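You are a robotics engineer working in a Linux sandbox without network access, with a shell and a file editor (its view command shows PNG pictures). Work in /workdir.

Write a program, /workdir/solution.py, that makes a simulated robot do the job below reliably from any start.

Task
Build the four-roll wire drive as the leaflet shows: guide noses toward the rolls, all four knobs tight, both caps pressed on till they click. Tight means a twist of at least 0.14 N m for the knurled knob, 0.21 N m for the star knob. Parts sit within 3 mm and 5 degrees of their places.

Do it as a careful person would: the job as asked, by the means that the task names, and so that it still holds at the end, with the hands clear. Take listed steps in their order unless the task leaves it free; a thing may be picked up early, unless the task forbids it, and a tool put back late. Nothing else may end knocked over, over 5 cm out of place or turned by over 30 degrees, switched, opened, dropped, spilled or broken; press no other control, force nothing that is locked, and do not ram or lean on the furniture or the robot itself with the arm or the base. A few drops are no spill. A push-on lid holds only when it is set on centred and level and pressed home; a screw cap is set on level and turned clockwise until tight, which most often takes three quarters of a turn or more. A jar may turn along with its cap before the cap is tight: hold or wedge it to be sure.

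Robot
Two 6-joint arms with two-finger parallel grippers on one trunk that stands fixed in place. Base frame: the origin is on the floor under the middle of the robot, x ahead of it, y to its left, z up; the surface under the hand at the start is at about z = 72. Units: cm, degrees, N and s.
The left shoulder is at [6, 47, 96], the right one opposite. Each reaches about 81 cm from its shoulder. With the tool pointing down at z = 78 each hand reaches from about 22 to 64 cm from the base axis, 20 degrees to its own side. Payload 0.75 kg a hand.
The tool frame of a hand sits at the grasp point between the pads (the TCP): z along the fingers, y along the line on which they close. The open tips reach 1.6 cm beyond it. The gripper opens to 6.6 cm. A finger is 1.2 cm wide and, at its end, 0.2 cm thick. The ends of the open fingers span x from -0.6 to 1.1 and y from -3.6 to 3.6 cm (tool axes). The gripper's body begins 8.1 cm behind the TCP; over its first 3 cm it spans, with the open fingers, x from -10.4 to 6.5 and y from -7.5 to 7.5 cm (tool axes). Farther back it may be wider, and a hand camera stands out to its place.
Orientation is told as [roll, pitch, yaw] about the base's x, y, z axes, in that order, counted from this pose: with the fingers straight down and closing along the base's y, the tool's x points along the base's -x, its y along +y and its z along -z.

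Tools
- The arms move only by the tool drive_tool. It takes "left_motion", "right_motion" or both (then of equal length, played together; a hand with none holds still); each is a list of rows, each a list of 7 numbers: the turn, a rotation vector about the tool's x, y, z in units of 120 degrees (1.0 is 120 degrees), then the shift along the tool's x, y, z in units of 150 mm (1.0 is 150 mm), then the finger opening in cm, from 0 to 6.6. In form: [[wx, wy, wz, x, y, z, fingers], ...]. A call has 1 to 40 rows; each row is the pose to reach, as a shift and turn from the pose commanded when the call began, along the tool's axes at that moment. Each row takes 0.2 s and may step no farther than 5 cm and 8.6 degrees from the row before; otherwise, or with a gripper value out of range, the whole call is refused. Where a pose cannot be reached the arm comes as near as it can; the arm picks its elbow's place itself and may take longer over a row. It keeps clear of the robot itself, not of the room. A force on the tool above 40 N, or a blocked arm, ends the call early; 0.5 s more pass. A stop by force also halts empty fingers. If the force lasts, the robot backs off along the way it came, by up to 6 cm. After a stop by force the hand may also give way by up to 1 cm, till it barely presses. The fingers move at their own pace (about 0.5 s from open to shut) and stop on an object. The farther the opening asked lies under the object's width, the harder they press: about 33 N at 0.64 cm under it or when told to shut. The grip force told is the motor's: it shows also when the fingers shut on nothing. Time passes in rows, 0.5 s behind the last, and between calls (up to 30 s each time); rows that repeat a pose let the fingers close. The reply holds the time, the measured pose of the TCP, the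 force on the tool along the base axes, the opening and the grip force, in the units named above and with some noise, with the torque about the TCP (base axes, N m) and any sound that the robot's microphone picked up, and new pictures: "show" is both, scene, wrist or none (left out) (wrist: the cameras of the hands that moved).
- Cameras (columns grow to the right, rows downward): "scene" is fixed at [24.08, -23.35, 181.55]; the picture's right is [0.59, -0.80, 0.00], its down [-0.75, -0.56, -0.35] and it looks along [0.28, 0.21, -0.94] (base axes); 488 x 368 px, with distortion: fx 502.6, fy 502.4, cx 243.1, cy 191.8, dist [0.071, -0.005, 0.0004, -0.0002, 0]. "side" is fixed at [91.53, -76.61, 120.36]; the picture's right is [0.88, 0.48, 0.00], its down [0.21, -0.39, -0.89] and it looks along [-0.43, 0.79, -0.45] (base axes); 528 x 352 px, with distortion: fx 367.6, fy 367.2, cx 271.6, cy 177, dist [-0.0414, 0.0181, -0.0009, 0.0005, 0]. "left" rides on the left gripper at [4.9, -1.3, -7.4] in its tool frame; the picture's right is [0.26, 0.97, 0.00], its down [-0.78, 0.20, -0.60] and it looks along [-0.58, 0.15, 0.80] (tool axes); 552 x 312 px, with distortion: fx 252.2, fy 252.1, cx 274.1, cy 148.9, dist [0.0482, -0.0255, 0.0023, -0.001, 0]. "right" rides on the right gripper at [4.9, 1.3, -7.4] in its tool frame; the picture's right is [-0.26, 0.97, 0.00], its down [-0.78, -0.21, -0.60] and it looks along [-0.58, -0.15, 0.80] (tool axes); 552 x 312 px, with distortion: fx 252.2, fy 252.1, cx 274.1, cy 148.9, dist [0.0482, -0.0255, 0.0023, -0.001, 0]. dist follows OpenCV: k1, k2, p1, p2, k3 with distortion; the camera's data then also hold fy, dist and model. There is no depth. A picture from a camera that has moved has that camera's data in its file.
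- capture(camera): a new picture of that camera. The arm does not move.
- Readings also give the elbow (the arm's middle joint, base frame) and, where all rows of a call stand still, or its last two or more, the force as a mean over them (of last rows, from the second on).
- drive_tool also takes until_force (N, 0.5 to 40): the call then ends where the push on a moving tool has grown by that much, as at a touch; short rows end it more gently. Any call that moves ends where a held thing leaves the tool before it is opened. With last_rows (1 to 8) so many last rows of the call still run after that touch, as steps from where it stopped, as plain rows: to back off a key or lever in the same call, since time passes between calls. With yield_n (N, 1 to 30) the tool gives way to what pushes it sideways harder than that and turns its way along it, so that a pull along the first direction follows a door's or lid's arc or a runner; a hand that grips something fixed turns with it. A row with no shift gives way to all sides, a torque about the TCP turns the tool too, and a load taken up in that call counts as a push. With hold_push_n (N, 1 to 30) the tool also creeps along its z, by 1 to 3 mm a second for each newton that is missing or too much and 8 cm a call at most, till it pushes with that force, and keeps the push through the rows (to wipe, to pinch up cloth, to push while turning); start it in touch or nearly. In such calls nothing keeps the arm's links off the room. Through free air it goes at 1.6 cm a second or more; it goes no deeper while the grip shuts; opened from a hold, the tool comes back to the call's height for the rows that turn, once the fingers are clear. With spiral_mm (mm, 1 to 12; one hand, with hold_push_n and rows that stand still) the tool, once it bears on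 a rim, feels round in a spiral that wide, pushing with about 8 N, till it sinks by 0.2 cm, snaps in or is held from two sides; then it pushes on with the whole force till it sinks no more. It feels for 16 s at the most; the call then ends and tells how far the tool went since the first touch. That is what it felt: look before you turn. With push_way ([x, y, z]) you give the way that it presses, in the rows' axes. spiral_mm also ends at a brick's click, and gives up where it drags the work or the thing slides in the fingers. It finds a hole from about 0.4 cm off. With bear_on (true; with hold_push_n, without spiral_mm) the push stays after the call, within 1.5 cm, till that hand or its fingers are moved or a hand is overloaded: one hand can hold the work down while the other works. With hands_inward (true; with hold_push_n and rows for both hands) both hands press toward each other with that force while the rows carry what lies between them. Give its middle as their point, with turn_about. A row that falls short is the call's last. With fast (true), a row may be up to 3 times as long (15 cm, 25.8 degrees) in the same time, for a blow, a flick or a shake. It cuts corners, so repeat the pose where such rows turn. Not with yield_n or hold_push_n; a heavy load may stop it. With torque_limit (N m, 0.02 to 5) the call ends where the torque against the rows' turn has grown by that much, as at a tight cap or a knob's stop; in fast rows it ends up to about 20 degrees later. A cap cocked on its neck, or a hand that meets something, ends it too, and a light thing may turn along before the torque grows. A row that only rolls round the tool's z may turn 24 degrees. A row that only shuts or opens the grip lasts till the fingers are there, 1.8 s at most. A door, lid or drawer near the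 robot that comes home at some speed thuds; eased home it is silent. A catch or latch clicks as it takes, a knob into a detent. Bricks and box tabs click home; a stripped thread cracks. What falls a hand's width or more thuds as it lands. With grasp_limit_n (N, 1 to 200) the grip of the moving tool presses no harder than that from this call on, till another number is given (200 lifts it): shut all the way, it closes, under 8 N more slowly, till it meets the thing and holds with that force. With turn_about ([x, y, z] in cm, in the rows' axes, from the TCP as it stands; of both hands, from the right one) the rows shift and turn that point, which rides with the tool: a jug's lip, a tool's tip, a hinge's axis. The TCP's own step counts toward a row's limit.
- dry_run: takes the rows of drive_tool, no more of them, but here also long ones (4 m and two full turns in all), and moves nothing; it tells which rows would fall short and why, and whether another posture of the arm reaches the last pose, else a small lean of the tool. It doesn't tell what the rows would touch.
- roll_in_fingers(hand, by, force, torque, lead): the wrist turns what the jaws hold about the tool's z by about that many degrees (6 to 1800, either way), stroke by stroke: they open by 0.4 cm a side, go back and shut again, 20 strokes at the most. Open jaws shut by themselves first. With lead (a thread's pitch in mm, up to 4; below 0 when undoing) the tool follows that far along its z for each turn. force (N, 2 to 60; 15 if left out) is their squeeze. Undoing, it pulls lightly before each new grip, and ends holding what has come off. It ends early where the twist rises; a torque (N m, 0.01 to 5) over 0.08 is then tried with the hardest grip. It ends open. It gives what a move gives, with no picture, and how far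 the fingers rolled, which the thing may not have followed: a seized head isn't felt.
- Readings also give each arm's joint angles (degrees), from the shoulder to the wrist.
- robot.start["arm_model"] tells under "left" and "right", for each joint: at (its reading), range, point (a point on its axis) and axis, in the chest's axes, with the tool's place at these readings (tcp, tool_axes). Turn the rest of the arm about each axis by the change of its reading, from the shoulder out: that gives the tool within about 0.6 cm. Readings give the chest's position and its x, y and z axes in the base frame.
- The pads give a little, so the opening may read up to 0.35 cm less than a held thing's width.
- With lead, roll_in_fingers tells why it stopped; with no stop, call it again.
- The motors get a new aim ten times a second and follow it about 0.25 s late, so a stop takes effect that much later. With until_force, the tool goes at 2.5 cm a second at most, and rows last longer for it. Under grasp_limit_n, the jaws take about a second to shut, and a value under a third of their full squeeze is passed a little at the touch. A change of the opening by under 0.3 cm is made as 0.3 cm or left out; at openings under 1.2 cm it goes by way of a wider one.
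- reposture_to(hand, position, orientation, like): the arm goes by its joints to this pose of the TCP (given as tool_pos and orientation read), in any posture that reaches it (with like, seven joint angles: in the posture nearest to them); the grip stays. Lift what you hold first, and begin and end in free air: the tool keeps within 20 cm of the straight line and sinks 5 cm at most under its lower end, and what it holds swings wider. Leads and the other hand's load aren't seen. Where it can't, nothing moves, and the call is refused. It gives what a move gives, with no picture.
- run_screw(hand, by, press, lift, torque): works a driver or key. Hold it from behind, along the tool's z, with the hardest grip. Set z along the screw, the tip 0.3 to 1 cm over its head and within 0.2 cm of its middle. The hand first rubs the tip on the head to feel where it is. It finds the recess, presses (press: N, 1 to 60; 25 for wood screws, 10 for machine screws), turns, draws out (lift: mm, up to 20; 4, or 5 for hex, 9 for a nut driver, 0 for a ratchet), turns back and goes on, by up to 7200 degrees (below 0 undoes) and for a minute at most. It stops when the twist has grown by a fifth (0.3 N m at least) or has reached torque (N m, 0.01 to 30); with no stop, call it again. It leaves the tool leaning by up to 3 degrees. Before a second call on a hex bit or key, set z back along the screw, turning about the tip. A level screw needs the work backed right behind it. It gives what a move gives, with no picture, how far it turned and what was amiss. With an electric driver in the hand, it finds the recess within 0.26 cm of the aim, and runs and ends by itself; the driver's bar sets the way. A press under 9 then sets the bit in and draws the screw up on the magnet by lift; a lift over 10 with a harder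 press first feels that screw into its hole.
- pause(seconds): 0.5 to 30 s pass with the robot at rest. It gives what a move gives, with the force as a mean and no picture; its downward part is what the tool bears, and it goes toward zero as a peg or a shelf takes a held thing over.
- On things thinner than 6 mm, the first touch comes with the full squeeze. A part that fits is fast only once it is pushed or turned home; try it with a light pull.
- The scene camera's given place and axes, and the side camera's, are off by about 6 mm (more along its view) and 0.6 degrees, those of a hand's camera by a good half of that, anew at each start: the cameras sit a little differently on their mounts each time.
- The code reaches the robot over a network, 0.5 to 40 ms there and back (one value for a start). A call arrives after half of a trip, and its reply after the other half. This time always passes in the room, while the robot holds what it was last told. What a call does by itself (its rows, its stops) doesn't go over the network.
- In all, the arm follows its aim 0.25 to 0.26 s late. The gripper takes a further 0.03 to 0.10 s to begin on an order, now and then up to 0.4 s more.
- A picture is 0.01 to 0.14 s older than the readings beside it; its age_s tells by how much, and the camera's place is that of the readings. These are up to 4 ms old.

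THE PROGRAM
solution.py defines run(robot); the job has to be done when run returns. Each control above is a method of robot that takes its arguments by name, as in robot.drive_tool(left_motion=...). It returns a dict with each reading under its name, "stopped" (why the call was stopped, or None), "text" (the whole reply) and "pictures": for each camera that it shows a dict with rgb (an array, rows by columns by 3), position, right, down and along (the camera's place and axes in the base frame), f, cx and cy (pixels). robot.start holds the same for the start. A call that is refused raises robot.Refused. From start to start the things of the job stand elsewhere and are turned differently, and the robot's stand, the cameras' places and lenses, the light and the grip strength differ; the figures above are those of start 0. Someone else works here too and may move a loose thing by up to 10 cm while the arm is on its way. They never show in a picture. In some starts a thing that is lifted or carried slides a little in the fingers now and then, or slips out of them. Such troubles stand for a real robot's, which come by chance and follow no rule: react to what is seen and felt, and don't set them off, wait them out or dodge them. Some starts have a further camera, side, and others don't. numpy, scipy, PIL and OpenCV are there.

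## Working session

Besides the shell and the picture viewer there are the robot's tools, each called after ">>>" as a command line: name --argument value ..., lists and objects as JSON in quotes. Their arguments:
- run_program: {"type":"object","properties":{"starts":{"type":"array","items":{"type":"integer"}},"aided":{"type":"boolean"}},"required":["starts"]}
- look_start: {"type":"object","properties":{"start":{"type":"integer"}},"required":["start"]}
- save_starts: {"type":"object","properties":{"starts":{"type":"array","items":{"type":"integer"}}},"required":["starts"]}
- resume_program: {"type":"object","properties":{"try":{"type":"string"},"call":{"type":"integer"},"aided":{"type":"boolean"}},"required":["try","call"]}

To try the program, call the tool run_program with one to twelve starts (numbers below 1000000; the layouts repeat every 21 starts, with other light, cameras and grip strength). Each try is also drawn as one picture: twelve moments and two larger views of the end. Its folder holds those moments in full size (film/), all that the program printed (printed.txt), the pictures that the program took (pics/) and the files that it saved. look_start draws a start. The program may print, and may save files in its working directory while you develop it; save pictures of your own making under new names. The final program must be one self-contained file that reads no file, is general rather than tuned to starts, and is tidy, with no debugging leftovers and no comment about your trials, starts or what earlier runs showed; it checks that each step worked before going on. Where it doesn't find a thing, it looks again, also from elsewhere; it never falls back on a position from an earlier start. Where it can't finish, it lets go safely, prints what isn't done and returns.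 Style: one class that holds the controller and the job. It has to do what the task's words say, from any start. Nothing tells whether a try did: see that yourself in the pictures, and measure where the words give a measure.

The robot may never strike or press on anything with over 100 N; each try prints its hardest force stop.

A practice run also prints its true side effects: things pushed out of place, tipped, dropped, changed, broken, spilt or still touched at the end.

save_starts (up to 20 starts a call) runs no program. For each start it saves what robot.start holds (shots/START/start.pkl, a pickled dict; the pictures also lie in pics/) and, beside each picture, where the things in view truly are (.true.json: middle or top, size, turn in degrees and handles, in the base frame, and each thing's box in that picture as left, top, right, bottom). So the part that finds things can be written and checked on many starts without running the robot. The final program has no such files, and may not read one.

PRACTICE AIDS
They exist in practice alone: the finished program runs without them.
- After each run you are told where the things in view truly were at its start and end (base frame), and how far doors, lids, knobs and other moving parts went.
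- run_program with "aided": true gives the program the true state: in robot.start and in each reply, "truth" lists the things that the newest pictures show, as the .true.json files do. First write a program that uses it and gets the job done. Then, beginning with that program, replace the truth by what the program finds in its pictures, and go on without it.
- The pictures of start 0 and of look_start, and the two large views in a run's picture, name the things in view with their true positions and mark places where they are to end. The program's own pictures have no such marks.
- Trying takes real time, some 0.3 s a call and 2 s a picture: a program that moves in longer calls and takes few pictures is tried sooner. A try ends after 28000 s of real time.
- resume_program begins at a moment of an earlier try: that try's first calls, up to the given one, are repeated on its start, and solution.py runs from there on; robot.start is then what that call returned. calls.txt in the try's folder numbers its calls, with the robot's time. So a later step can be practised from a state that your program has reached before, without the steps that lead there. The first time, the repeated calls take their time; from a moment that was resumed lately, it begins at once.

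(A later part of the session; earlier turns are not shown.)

```bash
cd /workdir && wc -l src/* && cat src/a_geom.py src/b_vis.py
```

```text
  143 src/a_geom.py
  200 src/b_vis.py
  238 src/c_shape.py
  129 src/d_spot.py
  352 src/e_core.py
  127 src/f_plan.py
  524 src/g_job.py
   47 src/x_dev.py
 1760 total
"""Builds the four-roll wire drive with two soft arms and their hand cameras."""
import time
from types import SimpleNamespace

import cv2
import numpy as np
from scipy.optimize import least_squares
from scipy.spatial import ConvexHull
from scipy.spatial.distance import cdist
from scipy.spatial.transform import Rotation

DEG = np.pi / 180
UP = np.array([0, 0, 1.])
DOWN_AXES = np.diag([-1., 1, -1])
LINK_TO_TOOL = np.array([[0, 0, 1.], [0, 1, 0], [-1, 0, 0]])
TABLE = 72.


# ---------------------------------------------------------------- poses and arm kinematics

def about(axis, angle):
    """Rotation about the x, y or z axis (0, 1, 2)."""
    i, j = (axis + 1) % 3, (axis + 2) % 3
    R = np.eye(3)
    R[i, i] = R[j, j] = np.cos(angle)
    R[j, i] = np.sin(angle)
    R[i, j] = -R[j, i]
    return R


def pose(p=(0, 0, 0), R=None):
    T = np.eye(4)
    T[:3, 3] = p
    if R is not None:
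        T[:3, :3] = R
    return T


def flat(x, y, z, yaw=0.):
    return pose((x, y, z), about(2, yaw))


def inv(T):
    return pose(-T[:3, :3].T @ T[:3, 3], T[:3, :3].T)


def apply(T, X):
    return np.asarray(X, float) @ T[:3, :3].T + T[:3, 3]


def lifted(T, dz):
    return pose((0, 0, dz)) @ T


def step(d):
    """Pose of a six-vector: shift and rotation vector."""
    return pose(d[:3], Rotation.from_rotvec(d[3:]).as_matrix())


def gap(A, B):
    """Six-vector from pose A to pose B, in A's axes."""
    D = inv(A) @ B
    return np.r_[D[:3, 3], Rotation.from_matrix(D[:3, :3]).as_rotvec()]


def blend(A, B, t):
    return A @ step(gap(A, B) * t)


def yaw_of(T):
    return np.arctan2(T[1, 0] - T[0, 1], T[0, 0] + T[1, 1])


def wrap(angle, period=2 * np.pi):
    return (angle + period / 2) % period - period / 2


def hand_axes(heading, tilt):
    """Tool axes with the fingers closing level and leaning forward along the heading."""
    return about(2, heading) @ about(1, -tilt) @ DOWN_AXES


def heading_of(tool):
    return np.arctan2(-tool[0, 1], tool[1, 1])


def forward(arm, q, jacobian=False):
    """Tool pose for waist, shoulder, elbow, forearm roll, wrist pitch and tool roll."""
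    R, p, axes, points = np.eye(3), arm.shoulder, [], []
    for axis, angle, length in zip((2, 1, 1, 0, 1, 0), q, arm.links):
        axes.append(R[:, axis])
        points.append(p)
        R = R @ about(axis, angle)
        p = p + R[:, 0] * length
    T = pose(p, R @ LINK_TO_TOOL)
    if not jacobian:
        return T
    return T, np.vstack([np.cross(axes, p - np.array(points)).T, np.transpose(axes)])


def inverse(arm, T):
    """Elbow-up joint angles for a tool pose; out of reach, the elbow comes out straight."""
    _, upper, fore, _, _, hand = arm.links
    d = T[:3, 3] - hand * T[:3, 2] - arm.shoulder
    D = np.linalg.norm(d)
    waist = np.arctan2(d[1], d[0])
    elbow = np.arccos(np.clip((D * D - upper ** 2 - fore ** 2) / (2 * upper * fore), -1, 1))
    shoulder = -np.arcsin(d[2] / D) - np.arctan2(fore * np.sin(elbow), upper + fore * np.cos(elbow))
    M = (about(2, waist) @ about(1, shoulder + elbow)).T @ T[:3, :3] @ LINK_TO_TOOL.T
    return np.array([waist, shoulder, elbow, np.arctan2(M[1, 0], -M[2, 0]),
                     np.arccos(np.clip(M[0, 0], -1, 1)), np.arctan2(M[0, 1], M[0, 2])])


def tool_at(arm, q):
    """Where the tool truly is at the joint readings q."""
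    return pose(arm.shift) @ forward(arm, q + arm.offset)


def joints_for(arm, T):
    """Joint readings at which the tool truly is at the pose T."""
    return inverse(arm, pose(-arm.shift) @ T) - arm.offset


def reach_margin(q):
    """Degrees that the joints keep from their limits and from the wrist's singularity."""
    _, shoulder, elbow, roll, pitch, twist = q / DEG
    return min(-9.5 - shoulder, (elbow - 8) / 2, (pitch - 12) / 2, (120 - pitch) / 2, 150 - elbow,
               (150 - abs(roll)) / 4, (170 - abs(twist)) / 4)


def read_pose(reply, name):
    R = Rotation.from_euler('xyz', reply[name + '_orientation'], degrees=True).as_matrix()
    return pose(reply[name + '_tool_pos'], R @ DOWN_AXES)


def ease(n):
    t = np.arange(1, n + 1) / n
    return t * t * (3 - 2 * t)


def glide_in(n):
    """Even steps from 0 to 1, with the first and the last at half their length."""
    return np.minimum((np.arange(n) + .5) / (n - 1), 1)


# ---------------------------------------------------------------- pictures and edge fitting
# An edge model is an array of rows: a point, the edge's direction, and the way to its darker side.

def make_view(picture, T=None):
    if T is None:
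        u, _, v = np.linalg.svd(np.transpose([picture['right'], picture['down'], picture['along']]))
        T = pose(picture['position'], u @ v)
    rgb = np.asarray(picture['rgb'], np.float32)
    return SimpleNamespace(
        T=T, rgb=rgb, light=cv2.GaussianBlur((rgb / 255) ** 2.2, (0, 0), .6), size=np.array(rgb.shape[1::-1]),
        focal=np.array([picture['f'], picture.get('fy', picture['f'])]),
        centre=np.array([picture['cx'], picture['cy']]),
        dist=np.array(picture.get('dist', [0] * 5), float), blockers=[], free=np.ones(rgb.shape[:2], bool))


def project(view, X):
    Y = (np.asarray(X, float) - view.T[:3, 3]) @ view.T[:3, :3]
    z = np.maximum(Y[..., 2], .05)
    x, y, k = Y[..., 0] / z, Y[..., 1] / z, view.dist
    r = np.minimum(x * x + y * y, 2.2)
    d = 1 + r * (k[0] + r * (k[1] + r * k[4]))
    return np.stack([x * d + 2 * k[2] * x * y + k[3] * (r + 2 * x * x),
                     y * d + 2 * k[3] * x * y + k[2] * (r + 2 * y * y)], -1) * view.focal + view.centre


def rays(view, pixels):
    K = np.array([[view.focal[0], 0, view.centre[0]], [0, view.focal[1], view.centre[1]], [0, 0, 1]])
    n = cv2.undistortPoints(np.array(pixels, float).reshape(-1, 1, 2), K, view.dist).reshape(-1, 2)
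    d = np.c_[n, np.ones(len(n))] @ view.T[:3, :3].T
    return d / np.linalg.norm(d, axis=1)[:, None]


def sample(image, pixels, how=cv2.INTER_CUBIC):
    m = pixels.astype(np.float32)
    return cv2.remap(image, m[..., 0], m[..., 1], how, borderMode=cv2.BORDER_REPLICATE)


def in_frame(view, X, margin=3):
    u = project(view, X)
    ahead = (X - view.T[:3, 3]) @ view.T[:3, 2] > 1
    return ahead & (u > margin).all(-1) & (u < view.size - 1 - margin).all(-1)


def hidden(X, eye, solids):
    """Which points lie behind one of the convex solids (rows of outward planes) as seen from the eye."""
    out = np.zeros(len(X), bool)
    for S in solids:
        a, b = (eye - X) @ S[:, :3].T, -S[:, 3] - X @ S[:, :3].T
        t = b / np.where(np.abs(a) < 1e-9, 1e-9, a)
        out |= np.maximum(np.where(a < 0, t, -1).max(1), 0) < np.minimum(np.where(a >= 0, t, 2).min(1), 1)
    return out


def circle(r, n=16, x=0., y=0., start=0.):
    a = start + np.arange(n) * 2 * np.pi / n
    return np.c_[x + r * np.cos(a), y + r * np.sin(a)]


def rectangle(a, b, x=0., y=0.):
    return np.array([[x - a, y - b], [x + a, y - b], [x + a, y + b], [x - a, y + b]])


def prism(outline, z0, z1, shrink=.03):
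    e = np.roll(outline, -1, 0) - outline
    n = np.c_[e[:, 1], -e[:, 0]] / np.linalg.norm(e, axis=1)[:, None]
    sides = np.c_[n, np.zeros(len(n)), shrink - (n * outline).sum(1)]
    return np.vstack([sides, [0, 0, 1, shrink - z1], [0, 0, -1, z0 + shrink]])


def line(a, b, n, dark=(0, 0, 0)):
    a, b = np.array(a, float), np.array(b, float)
    t = (.1 + .8 * (np.arange(n) + .5) / n)[:, None]
    return np.c_[a + (b - a) * t, np.tile(np.r_[(b - a) / np.linalg.norm(b - a), dark], (n, 1))]


def arc(r, z, n, middle=0., half=np.pi, x=0., y=0., out=0, up=0):
    a = middle + half * (2 * (np.arange(n) + .5) / n - 1)
    c, s, o = np.cos(a), np.sin(a), np.ones(n)
    return np.c_[x + r * c, y + r * s, z * o, -s, c, 0 * o, out * c, out * s, up * o]


def flanks(r, z0, z1, n, eye, x=0., y=0., out=0):
    """The two outlines of an upright cylinder."""
    a = np.arctan2(eye[1] - y, eye[0] - x)
    h = np.arccos(min(1, r / np.hypot(eye[0] - x, eye[1] - y)))
    ways = [np.array([np.cos(b), np.sin(b), 0]) for b in (a - h, a + h)]
    return np.vstack([line((x, y, z0) + r * w, (x, y, z1) + r * w, n, out * w) for w in ways])


def visible_edges(view, model, T):
    """Model edges that the view can see, in the model's frame."""
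    eye = apply(inv(T), view.T[:3, 3])
    E, solids = model(eye)
    X = apply(T, E[:, :3])
    return E[in_frame(view, X) & ~hidden(E[:, :3], eye, solids) & ~hidden(X, view.T[:3, 3], view.blockers)]


def edge_pixels(view, E, T):
    u = project(view, apply(T, E[:, :3]))
    t = project(view, apply(T, E[:, :3] + .01 * E[:, 3:6])) - u
    t /= np.linalg.norm(t, axis=1)[:, None] + 1e-12
    return u, t, np.c_[t[:, 1], -t[:, 0]]


def match_edges(view, E, T, reach):
    """For each model edge: the nearest picture edge across it, the normal, and whether there is one."""
    u, t, n = edge_pixels(view, E, T)
    s = np.arange(-reach - 1, reach + 1.01, .5)
    P = sum(sample(view.light, u[:, None] + n[:, None] * s[:, None] + t[:, None] * k) for k in (-1, 0, 1)) / 3
    d, s = P[:, 2:] - P[:, :-2], s[1:-1]
    g = np.linalg.norm(d, axis=2)
    contrast = (g / (np.linalg.norm(P[:, 1:-1], axis=2) + .04))[:, 1:-1]
    darker = ((project(view, apply(T, E[:, :3] + .01 * E[:, 6:9])) - u) * n).sum(1)
    peak = (g[:, 1:-1] >= g[:, 2:]) & (g[:, 1:-1] > g[:, :-2]) & (contrast > .026)
    peak &= d[:, 1:-1].sum(2) * np.sign(darker)[:, None] <= 0
    score = np.where(peak, np.sqrt(contrast) * np.exp(-.5 * (s[1:-1] / (.6 * reach)) ** 2), 0)
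    i, k, found = score.argmax(1) + 1, np.arange(len(u)), score.max(1) > 0
    a, b, c = g[k, i - 1], g[k, i], g[k, i + 1]
    offset = s[i] + .25 * (a - c) / np.minimum(a - 2 * b + c, -1e-9)
    return u + n * (offset * found)[:, None], n, found


def fit_pose(views, model, T, sigma, reaches=(4, 3, 2), prior=None):
    """Pose that puts a model's edges on those of the pictures. The prior's spread is given along the model's axes,
    or as a matrix whose columns are its independent errors."""
    prior, weight = T if prior is None else prior, np.linalg.inv(np.diag(sigma) if np.ndim(sigma) == 1 else sigma)
    nudges = [step(k * 1e-4) for k in np.eye(6)]
    fit = SimpleNamespace(T=T, share=0., count=0, rows=np.zeros((1, 7)))
    for reach in reaches:
        matches = [(v, E, *match_edges(v, E, T, reach))
                   for v in views for E in [visible_edges(v, model, T)] if len(E)]
        if not matches:
            return fit
        found = np.hstack([m[4] for m in matches])
        blur = np.hstack([14 / ((apply(T, E[:, :3]) - v.T[:3, 3]) @ v.T[:3, 2]) for v, E, *_ in matches]).clip(1)
        for _ in range(3):
            across = [np.hstack([((project(v, apply(M, E[:, :3])) - u) * n).sum(1) for v, E, u, n, _ in matches])
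                      for M in [T] + [T @ N for N in nudges]]
            e, J = -across[0], (np.array(across[1:]) - across[0]).T / 1e-4
            w = np.sqrt(found / (1 + (e / blur / (.25 * reach)) ** 2)) / (.5 * blur)
            A = np.vstack([J * w[:, None], weight])
            d = np.linalg.lstsq(A, np.r_[e * w, weight @ gap(T, prior)], rcond=None)[0]
            T, e = T @ step(d), e - J @ d
    good = np.split(found & (np.abs(e) < .9 * blur), np.cumsum([len(m[1]) for m in matches])[:-1])
    return SimpleNamespace(T=T, share=min((g.sum() + 1) / (len(g) + 2) for g in good), count=len(e),
                           rows=np.c_[J, e] * w[:, None])


def edge_field(view):
    """Edge directions of a picture as doubled angles, weighted by a saturating strength."""
    if not hasattr(view, 'field'):
        image = cv2.GaussianBlur(view.rgb, (0, 0), 1.)
        scale = 8 * (np.linalg.norm(image, axis=2, keepdims=True) + 40)
        gx, gy = cv2.Sobel(image, cv2.CV_32F, 1, 0) / scale, cv2.Sobel(image, cv2.CV_32F, 0, 1) / scale
        xx, xy, yy = (gx * gx).sum(2), (gx * gy).sum(2), (gy * gy).sum(2)
        m = np.sqrt(xx + yy) + 1e-6
        view.field = np.dstack([xx - yy, 2 * xy]) * (view.free / (m + .02) / m)[..., None].astype(np.float32)
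    return view.field


def best_shift(view, E, T, reach):
    """Picture shift that lays most model edges on picture edges, and its score."""
    u, _, n = edge_pixels(view, E, T)
    field = np.pad(edge_field(view), ((reach, reach), (reach, reach), (0, 0)))
    w = 2 * reach + 1
    score = np.zeros((w, w), np.float32)
    for (x, y), (nx, ny) in zip(np.round(u).astype(int), n):
        score += field[y:y + w, x:x + w] @ np.float32([nx * nx - ny * ny, 2 * nx * ny])
    row, column = np.unravel_index(score.argmax(), score.shape)
    return np.array([column, row]) - reach, score.max() / (len(u) + 10)


def search_pose(view, model, guesses, reach):
    """The guessed poses, each swung about the camera onto the picture's edges, best first."""
    eye, ranked = view.T[:3, 3], []
    for T in guesses:
        E = visible_edges(view, model, T)
        if len(E) >= 10:
            shift, score = best_shift(view, E, T, reach)
            u = project(view, apply(T, E[:, :3])).mean(0)
            swing = step(np.r_[eye, np.cross(*rays(view, [u, u + shift]))]) @ pose(-eye)
            ranked.append((score, swing @ T))
    return [T for _, T in sorted(ranked, key=lambda entry: -entry[0])]


def best_fit(fits):
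    return max(fits, key=lambda fit: fit.share, default=SimpleNamespace(T=np.eye(4), share=0., count=0))


def condense(fit, errors):
    """A fit as seven-column rows [A | b] with cost |A d - b|, loosened by the model's own errors (columns)."""
    rows = np.linalg.qr(fit.rows, mode='r')[:6]
    A = rows[:, :6] @ errors
    return np.linalg.solve(np.linalg.cholesky(np.eye(len(rows)) + A @ A.T), rows)


def spread(shift, turn):
    return np.r_[np.broadcast_to(shift, 3), np.broadcast_to(turn, 3) * DEG]
```

```bash
cd /workdir && cat src/c_shape.py src/d_spot.py
```

```text
# ---------------------------------------------------------------- shapes
# Plate frame: on its top face at the middle pocket, x away from the robot. A part's frame lies at the
# middle of its underside (under the axle for a pressure arm), turned like the plate when assembled.
# A block is an upright box with rounded corners: x, y, half length, half width, radius, bottom, top.

PLATE_HEIGHT = 5.42
PLATE_OUTLINE = rectangle(9.44, 10.44, x=2.01)
POCKETS = (8., 0., -8.)
LANES = (3.6, -3.6)
MOTOR_X, SHAFT_X, AXLE_X, PIN_X, STUD_X = -3.744, -2., 2.06, 5.62, 8.82
POSTS = [(x, y, r, z0, z1) for y in LANES for x, r, z0, z1 in (
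    (SHAFT_X, .5, 0, 2.22), (SHAFT_X, .27, 2.22, 3.13), (PIN_X, .3, 0, 1.36), (STUD_X, .35, 0, 2.1))]
FACES = ((0, -1), (1, -1), (0, 1), (1, 1))


def disc(r, z0, z1, x=0., y=0.):
    return x, y, 0, 0, r, z0, z1


PLATE_BLOCKS = ([(2, 0, 9.5, 10.5, 0, -PLATE_HEIGHT, 0), (2, 0, 9.5, 11.5, 0, -PLATE_HEIGHT, .2 - PLATE_HEIGHT),
                 disc(.47, 0, 1.4, MOTOR_X)] + [(0, y, .92, 1.44, 0, 0, .5) for y in POCKETS]
                + [disc(r, z0, z1, x, y) for x, y, r, z0, z1 in POSTS])
LEAFLET_BLOCK, LEAFLET_LEAN = (6, 0, 6, 21.3, 0, 0, 30), 30 * DEG
GUIDES = ('inlet', 'middle', 'outlet')
NOSE = {'inlet': -1, 'middle': 0, 'outlet': 1}
GUIDE_BLOCK = (0, 0, .6, 1.1, 0, 0, 2.6)


def kind(blocks, width, low, period, entry):
    """width: across the grip; low: how far above the underside the fingertips stay; period: of its symmetry;
    entry: how far above its seat it first meets its post or pocket."""
    return SimpleNamespace(blocks=blocks, width=width, low=low, period=period * DEG, entry=entry,
                           height=max(block[6] for block in blocks))


KINDS = {
    'inlet': kind([GUIDE_BLOCK, (0, -1.6, 0, .5, .35, 1.2, 2.)], 1.2, 1., 360, .5),
    'middle': kind([GUIDE_BLOCK], 1.2, 1., 180, .5),
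    'outlet': kind([GUIDE_BLOCK, (0, 1.6, 0, .5, .35, 1.2, 2.)], 1.2, 1., 360, .5),
    'pinion': kind([disc(1.8, 0, 1.)], 3.5, .2, 60, 1.4),
    'gear': kind([disc(2.2, 0, 1.)], 4.3, .2, 0, 3.13),
    'drive': kind([disc(2., 0, 1.2)], 4., .25, 0, 2.13),
    'knurl': kind([disc(1.3, 0, 1.4)], 2.6, .3, 0, .93),
    'arm': kind([(3.44, 0, 4.55, 1.1, 0, 0, 1.), disc(.5, 1., 2.1), disc(.35, 2.1, 3.)], 1., 1.2, 360, 2.1),
    'star': kind([disc(1.65, .9, 2.), disc(.95, 0, .9)], 3.2, .8, 0, 1.1),
    'press': kind([disc(2., 0, 1.2)], 4., .25, 0, 2.),
    'cap': kind([disc(.9, 0, 1.4)], 1.8, .3, 0, .8)}

NAMES = {'inlet': 'inlet guide', 'middle': 'middle guide', 'outlet': 'outlet guide', 'pinion': 'motor pinion',
         'gear': 'drive gear', 'drive': 'drive roll', 'knurl': 'knurled knob', 'arm': 'pressure arm',
         'star': 'star knob', 'press': 'pressure roll', 'cap': 'axle cap'}

# Knobs: the height at which one rests on its thread, the pitch, and the twist that counts as tight.
THREADS = {'knurl': (.68, .1, .14), 'star': (.8, .125, .21)}
CAP_REST = .2

# The leaflet's steps in their order: the part and its place on the plate.
STEPS = ([(name, (0, y, 0)) for name, y in zip(GUIDES, POCKETS)] + [('pinion', (MOTOR_X, 0, 0))]
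         + [(name, (x, y, z)) for name, x, z in (
             ('gear', SHAFT_X, 0), ('drive', SHAFT_X, 1.), ('knurl', SHAFT_X, 2.2), ('arm', AXLE_X, 0),
             ('star', STUD_X, 1.), ('press', AXLE_X, 1.), ('cap', AXLE_X, 2.2)) for y in LANES])


def block_planes(block, T, grow=0.):
    x, y, a, b, r, z0, z1 = block
    outline = rectangle(a + r, b + r, x, y) if a + b else circle(r, 12, x, y)
    return prism(outline, z0, z1, -grow) @ inv(T)


def middle_of(name):
    return np.array([*KINDS[name].blocks[0][:2], 0.])


def turned(name, T, angle):
    """A part's pose after a turn about its middle."""
    return T @ flat(*middle_of(name), angle) @ pose(-middle_of(name))


def distance(X, block):
    """Signed distance of points from a block."""
    x, y, a, b, r, z0, z1 = block
    u, v = np.abs(X[..., 0] - x) - a, np.abs(X[..., 1] - y) - b
    side = np.hypot(u.clip(0), v.clip(0)) + np.minimum(np.maximum(u, v), 0) - r
    over = np.maximum(z0 - X[..., 2], X[..., 2] - z1)
    return np.hypot(side.clip(0), over.clip(0)) + np.minimum(np.maximum(side, over), 0)


PLATE_SOLIDS = ([prism(PLATE_OUTLINE, -.92, -.11), prism(circle(.47, 6, MOTOR_X), 0, 1.336, .02)]
                + [prism(circle(r, 16, x, y), z0, z1, .02) for x, y, r, z0, z1 in POSTS]
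                + [prism(wall, 0, .51, .04) for y in POCKETS for sign in (-1, 1)
                   for wall in (rectangle(.142, 1.44, sign * .782, y), rectangle(.925, .152, 0, y + sign * 1.288))])


def plate_model(eye):
    E = []
    for i, (axis, sign) in enumerate(FACES):
        a, b = PLATE_OUTLINE[i - 1], PLATE_OUTLINE[i]
        z = -.875 if (eye[axis] - a[axis]) * sign > 0 else -.09
        E.append(line((*a, z), (*b, z), 14))
    for y in POCKETS:
        outer, inner = rectangle(.925, 1.44, y=y), rectangle(.64, 1.135, y=y)
        for i, (axis, sign) in enumerate(FACES):
            facing = (eye[axis] - outer[i, axis]) * sign / np.linalg.norm(eye - (0, y, 0))
            if abs(facing) > .25:
                wall = outer if facing > 0 else inner
                E += [line((*wall[i - 1], z), (*wall[i], z), 4 - i % 2, dark) for z, dark in ((0, UP), (.51, -UP))]
    for x, y, r, z0, z1 in POSTS:
        near, plain = np.arctan2(eye[1] - y, eye[0] - x), int(x != STUD_X)
        E.append(flanks(r, z0, z1, 4, eye, x, y))
        if z0 == 0:
            E.append(arc(r, 0, 3, near, 1, x, y, up=plain))
        E.append(arc(r, z1 - .03, 3, near, 1, x, y, up=-1) if r > .4 else
                 arc(r - .07, z1, 3, near + np.pi, .9, x, y, up=plain))
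    foot, top = circle(.47, 6, MOTOR_X), circle(.345, 6, MOTOR_X)
    for i in range(6):
        E += [line((*foot[i - 1], 0), (*foot[i], 0), 1), line((*top[i - 1], 1.39), (*top[i], 1.39), 1),
              line((*foot[i], 0), (*foot[i], 1.29), 3)]
    return np.vstack(E), PLATE_SOLIDS


def box_edges(eye, outline, z0, z1, counts):
    facing = [(eye[axis] - outline[i, axis]) * sign / np.linalg.norm(eye - (*outline[i], z1))
              for i, (axis, sign) in enumerate(FACES)]
    E = []
    for i in range(4):
        E.append(line((*outline[i - 1], z1), (*outline[i], z1), counts[i % 2]))
        if facing[i] > .12:
            E.append(line((*outline[i - 1], z0), (*outline[i], z0), counts[i % 2]))
        if max(facing[i], facing[(i + 1) % 4]) > .12:
            E.append(line((*outline[i], z0), (*outline[i], z1), counts[2]))
    return E


def polygon(outline, z, n=1, inward=0):
    return np.vstack([line((*a, z), (*b, z), n, (*(-inward * (a + b)), 0))
                      for a, b in zip(np.roll(outline, 1, 0), outline)])


def part_edges(name, eye):
    near, solids = np.arctan2(eye[1], eye[0]), []
    if name in ('pinion', 'gear'):
        r, bore = (1.8, polygon(circle(.478, 6), .97, 4, 1)) if name == 'pinion' else (2.2, arc(.517, .97, 24, out=-1))
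        E = [bore, flanks(r + .08, 0, .97, 5, eye)]
        if np.linalg.norm(eye) > 14:  # from here on the teeth blur into a rim
            E += [arc(r, .97, 20, near + np.pi, 1.5), arc(r, 0, 16, near, 1.3)]
    elif name == 'drive':
        E = [arc(.517, 1.19, 20, out=-1), arc(1.677, 1.19, 32, out=-1), arc(1.935, 1.19, 24),
             arc(2.01, .04, 12, near, 1.3), flanks(2., 0, 1.19, 4, eye)]
    elif name == 'press':
        E = [arc(.517, 1.17, 24, out=-1), arc(1.94, 1.17, 36), arc(1.99, .02, 10, near, 1.2),
             flanks(1.95, 0, 1.17, 3, eye)]
    elif name == 'knurl':
        E = [arc(.312, 1.38, 16, out=-1), arc(1.21, 1.38, 28), arc(1.25, 0, 12, near, 1.2),
             flanks(1.3, 0, 1.38, 4, eye)]
    elif name == 'cap':
        E = [arc(.897, 1.22, 12, near, 1.6), arc(.897, 1.22, 8, near + np.pi, 1.2), arc(.895, .01, 12, near, 1.3),
             flanks(.895, 0, 1.22, 5, eye)]
    elif name == 'star':
        lobes = circle(1, 48) * (1.579 + .115 * np.cos(np.arange(48) * np.pi / 4))[:, None]
        under = polygon(lobes, .9)
        E = [arc(.387, 2., 14, out=-1), arc(.56, 2., 20, out=1), polygon(lobes, 1.91), arc(.936, 0, 6, near, 1),
             under[under[:, :2] @ (np.cos(near), np.sin(near)) > .5]]
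        solids = [prism(circle(1.48), .9, 1.8, .1)]
    elif name == 'arm':
        E = box_edges(eye, rectangle(4.53, 1.085, 3.44), 0, .99, (4, 12, 1))
        E += [arc(.345, .99, 12, x=PIN_X - AXLE_X, out=-1), arc(.446, .99, 12, x=STUD_X - AXLE_X, out=-1),
              flanks(.49, .99, 2.09, 4, eye), arc(.49, .99, 6, near, 1.2), flanks(.354, 2.09, 2.84, 3, eye),
              arc(.284, 2.94, 4, near + np.pi, 1)]
        solids = [prism(circle(.49), .99, 2.09), prism(circle(.354), 2.09, 2.94)]
    else:
        outline, nose = rectangle(.59, 1.1), NOSE[name]
        E, solids = box_edges(eye, outline, .01, 2.55, (7, 4, 7)), [prism(outline, 0, 2.55, .05)]
        end = np.sign(eye[1])
        if end != nose and abs(eye[1]) - 1.1 > .4 * np.linalg.norm(eye) and np.linalg.norm(eye) < 14:
            E.append(arc(.1, 1.1 * end, 8, y=1.6, out=-1)[:, [0, 2, 1, 3, 5, 4, 6, 8, 7]])  # the wire's hole
        if nose:
            across = np.cross((0, 1, 0), eye - (0, 0, 1.6))
            across /= np.linalg.norm(across)
            E += [line((0, nose * 1.1, 1.6) + side * .5 * across, (0, nose * 2.4, 1.6) + side * .21 * across, 6)
                  for side in (-1, 1)]
    return np.vstack(E), solids


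def part_model(name):
    return lambda eye: part_edges(name, eye)


# Cross-sections of a finger along the tool's z: z, far x, near x, inner y, outer y (from the pad's plane).
FINGER = np.array([[1.6, -.19, .77, 0, .32], [-1.7, -1.33, 1.47, .28, 1.64],
                   [-4.3, -2.7, 2.9, .5, 3.2], [-8., -2.9, 2.9, .5, 4.2]])


def finger_model(opening):
    E = []
    for side in (-1, 1):
        for a, b, n, dark in (((-.189, -.005, 1.6), (-1.915, .454, -3.4), 14, (1, 1, 0)),
                              ((-.189, -.005, 1.6), (.772, -.005, 1.6), 6, (0, 1, 0)),
                              ((.772, .339, 1.6), (1.468, 1.642, -1.7), 14, (-1, -1, 0))):
            a, b = np.add([a, b], (0, opening / 2, 0)) * (1, side, 1)
            E.append(line(a, b, n, np.multiply(dark, (1, side, 1))))
    return lambda eye: (np.vstack(E), [])


def finger_hulls(opening, grow=0.):
    """Corner points of the convex pieces of both fingers, in the tool frame."""
    return [np.array([(x, side * (opening / 2 + y), z + grow) for z, far, near, inner, outer in FINGER[i:i + 2]
                      for x in (far - grow, near + grow) for y in (inner + .1 - grow, outer + grow)])
            for side in (-1, 1) for i in range(2)]


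def hand_points(opening, side):
    """Points on the fingers and on the gripper's body, in the tool frame, and the margin that each wants."""
    fingers = []
    for z in (1.6, 1.2, .7, .1, -.7, -1.7, -3, -4.3, -6):
        far, near, inner, outer = (np.interp(-z, -FINGER[:, 0], column) for column in FINGER[:, 1:].T)
        fingers += [(x, s * (opening / 2 + y), z) for x in np.linspace(far, near, 4) for y in (inner, outer)
                    for s in (-1, 1)]
    body = [np.stack(np.meshgrid(*ticks), -1).reshape(-1, 3) for ticks in (
        ((-3, 0, 3), np.linspace(-7.5, 7.5, 9), (-8.1, -11)),
        ((-10.4, -8, -5.5), (-2.5, 0, 2.5), (-8.1, -11)),
        ((3.8, 6.5), np.array([-1.5, 0, 1.5]) - 1.3 * side, (-6.7, -8.5, -11)),
        ((-3.5, 3.5), (-3.5, 0, 3.5), (-14, -18, -22)))]
    points = np.vstack([fingers, *body])
    return points, np.interp(-points[:, 2], (-1.6, 8), (0, .5))


def grasp(name, heading, tilt):
    """Tool pose in a part's frame that holds it at the fingertips, whose lowest corner lies near its axis,
    and the width between the pads. A guide may also be taken from end to end."""
    R, behind = hand_axes(heading, tilt), np.interp(tilt / DEG, (0, 15, 30, 48), (.48, .25, .05, -.15))
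    corner = np.array([-behind * np.cos(heading), -behind * np.sin(heading), KINDS[name].low])
    width = KINDS[name].width
    if name in GUIDES and abs(np.cos(heading)) > .7:
        corner[1] += .65 * NOSE[name]
        width = 2.2 + 1.3 * abs(NOSE[name])
    return pose(corner - R @ (FINGER[0, 2], 0, FINGER[0, 0]), R), width


# ---------------------------------------------------------------- colours and silhouettes
# A tone is a colour relative to the table around it: redness, blueness and brightness, as logarithms.

TONES = {'inlet': (-.04, .1, .35), 'middle': (-.59, -.28, -.5), 'outlet': (.17, -.62, -.75),
         'pinion': (.23, -.74, -.55), 'gear': (-.04, .14, -.75), 'drive': (1., -.01, -.48), 'knurl': (.11, -1.02, -.15),
         'arm': (-.6, .6, -.35), 'star': (-.01, .07, -.8), 'press': (-.05, .11, .25), 'cap': (.44, -.38, -.2)}
TONE_SPREAD = np.array([.12, .22, .3])
FAMILIES = (('inlet', 'press'), ('gear', 'star'), ('outlet', 'pinion', 'knurl', 'cap'), ('middle',), ('drive',), ('arm',))


def corners(block):
    x, y, a, b, r, z0, z1 = block
    outline = rectangle(a + r, b + r, x, y) if a + b else circle(r, 20, x, y)
    return np.array([(*point, z) for point in outline for z in (z0, z1)])


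def paint(view, hulls):
    """Mask of the pixels that convex bodies cover; each is given by its corner points."""
    mask = np.zeros(view.rgb.shape[:2], np.uint8)
    for hull in hulls:
        if ((hull - view.T[:3, 3]) @ view.T[:3, 2]).min() > .3:
            cv2.fillConvexPoly(mask, cv2.convexHull((project(view, hull) * 8).astype(np.int32)), 1, shift=3)
    return mask > 0


def silhouette(view, blocks, T):
    return paint(view, [apply(T, corners(block)) for block in blocks])


def grown(mask, pixels):
    return cv2.dilate(np.uint8(mask), cv2.getStructuringElement(cv2.MORPH_ELLIPSE, (2 * pixels + 1,) * 2)) > 0


def on_level(view, pixels, z):
    way, eye = rays(view, pixels), view.T[:3, 3]
    return eye + way * ((z - eye[2]) / np.minimum(way[:, 2], -.01))[:, None]


def read_tones(view):
    """Give a view the tone of each pixel, the open pixels over the table, and those that are not table."""
    image = np.log(cv2.GaussianBlur(view.rgb, (0, 0), .8) + 6)
    tone = np.dstack([image[..., 0] - image[..., 1], image[..., 2] - image[..., 1], image.mean(2)])
    small, size = tone[::4, ::4], tuple(map(int, view.size))
    X = on_level(view, np.stack(np.meshgrid(*[np.arange(0, n, 4) for n in size]), -1), TABLE)
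    x, y = X[:, :2].T.reshape(2, *small.shape[:2])
    covered = hidden(X, view.T[:3, 3], view.blockers).reshape(x.shape) | (x < 20) | (x > 84) | (np.abs(y) > 62)
    view.open = view.free & ~grown(cv2.resize(np.float32(covered), size) > .5, 3)
    bare = view.open[::4, ::4] & (x > 26) & (x < 72) & (np.abs(y) < 50)
    table = np.median(small[bare] if bare.any() else small.reshape(-1, 3), 0)
    for sigma, slack in ((12, (.06, .1, .5)), (5, (.03, .05, .15))):
        w = np.float32(bare & (np.abs(small - table) < slack).all(2))[..., None]
        table = (cv2.GaussianBlur(small * w, (0, 0), sigma) + .01 * table) / (cv2.GaussianBlur(w, (0, 0), sigma)[..., None] + .01)
    view.tone = tone - cv2.resize(np.float32(table), size)
    red, blue, bright = view.tone.transpose(2, 0, 1)
    view.thing = view.open & ((blue > .055) | (blue < -.3) | (np.abs(red) > .2) | ((bright < -.55) & (blue > -.02)))


def patches(view):
    """Patches of one family of colours: the family, the middle pixel and the area in square centimetres."""
    misfit = [np.min([np.linalg.norm((view.tone - TONES[name]) / TONE_SPREAD, axis=2) for name in family], 0)
              for family in FAMILIES]
    nearest = np.argmin(misfit, 0)
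    for i, family in enumerate(FAMILIES):
        mask = cv2.morphologyEx(np.uint8(view.thing & (nearest == i)), cv2.MORPH_OPEN, np.ones((4, 4), np.uint8))
        _, _, stats, middles = cv2.connectedComponentsWithStats(mask)
        for pixels, middle in zip(stats[1:, 4], middles[1:]):
            way = on_level(view, middle, TABLE + 1)[0] - view.T[:3, 3]
            yield family, middle, pixels * (way @ view.T[:3, 2]) ** 3 / np.linalg.norm(way) / view.focal.prod()


def likeness(view, name, T):
    """How well a part at a pose explains the picture (0 to 1), and the share of it that is in open view."""
    body = silhouette(view, KINDS[name].blocks, T)
    seen, ring = body & view.open, grown(body, 5) & ~grown(body, 1) & view.open
    if seen.sum() < 20 or not ring.any():
        return 0., 0.
    misfit = np.linalg.norm((view.tone[seen] - TONES[name]) / TONE_SPREAD, axis=1)
    colour = np.exp(-np.percentile(misfit, 25) ** 2 / 8)
    whole = in_frame(view, apply(T, np.vstack([corners(block) for block in KINDS[name].blocks]))).mean()
    return colour * view.thing[seen].mean() ** 2 * (1 - view.thing[ring].mean()) ** 2, whole * seen.sum() / body.sum()


def spot_parts(view):
    """The parts that stand on the table in a view with tones: score, kind and pose."""
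    found = []
    for family, middle, area in patches(view):
        options = []
        for name in family:
            shape, model = KINDS[name], part_model(name)
            inner = np.mean(corners(shape.blocks[0]), 0) + (0, .2 * NOSE.get(name, 0), 0)
            place = on_level(view, middle, TABLE + inner[2])[0]
            guesses = [pose(place) @ flat(0, 0, 0, turn) @ pose(-inner)
                       for turn in np.arange(0, shape.period if shape.period > 2 else .1, 12 * DEG)]
            way = place - view.T[:3, 3]
            full = silhouette(view, shape.blocks, guesses[0]).sum() * (way @ view.T[:3, 2]) ** 3 / np.linalg.norm(way)
            if not .25 < area * view.focal.prod() / (full + 1) < 1.7:
                continue
            starts = [flat(*on_level(view, project(view, T[:3, 3]), TABLE)[0], yaw_of(T))
                      for T in search_pose(view, model, guesses, 14 if name == 'arm' else 7)[:3]]
            for T in starts + [turned(name, T, np.pi) for T in starts if shape.period > 4]:
                fit = fit_pose([view], model, T, spread((1, 1, .05), (.3, .3, 8)), (4, 2))
                like, seen = likeness(view, name, fit.T)
                options.append((like * seen * fit.share, name, flat(*fit.T[:2, 3], TABLE, yaw_of(fit.T))))
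        if options:
            found.append(max(options, key=lambda option: option[0]))
    return found


def find_leaflet(views):
    """Pose of the leaning leaflet: the plane on which the views agree, and its stretch with the most print."""
    details = [np.tanh(8 * (cv2.GaussianBlur(grey, (0, 0), 1.5) - cv2.GaussianBlur(grey, (0, 0), 4)))
               for view in views for grey in [np.log(view.rgb.mean(2) + 8)]]
    y, z = np.meshgrid(np.arange(-50, 50, .5), np.arange(2, 18, .5))

    def agreement(x, yaw):
        T = flat(x, 0, TABLE, yaw * DEG) @ pose(R=about(1, LEAFLET_LEAN))
        X = apply(T, np.dstack([0 * y, y, z]))
        seen = np.array([in_frame(v, X) * sample(np.float32(v.free), project(v, X), cv2.INTER_NEAREST) for v in views])
        g, n = seen * [sample(d, project(v, X), cv2.INTER_LINEAR) for d, v in zip(details, views)], seen.sum(0)
        columns = ((g.sum(0) ** 2 - (g * g).sum(0)) / np.maximum(n * (n - 1), 6)).mean(0)
        stretches = np.convolve(columns, np.ones(85) / 85, 'same')
        return stretches.max(), x, yaw, T @ pose((0, y[0, stretches.argmax()], 0))

    best = max(agreement(x, yaw) for x in range(64, 82) for yaw in range(-15, 16, 5))
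    best = max(agreement(best[1] + x, best[2] + yaw) for x in (-.5, 0, .5) for yaw in (-3, -1.5, 0, 1.5, 3))
    say('leaflet', best[:3], best[3][:2, 3])
    return best[3] if best[0] > .06 else None
```

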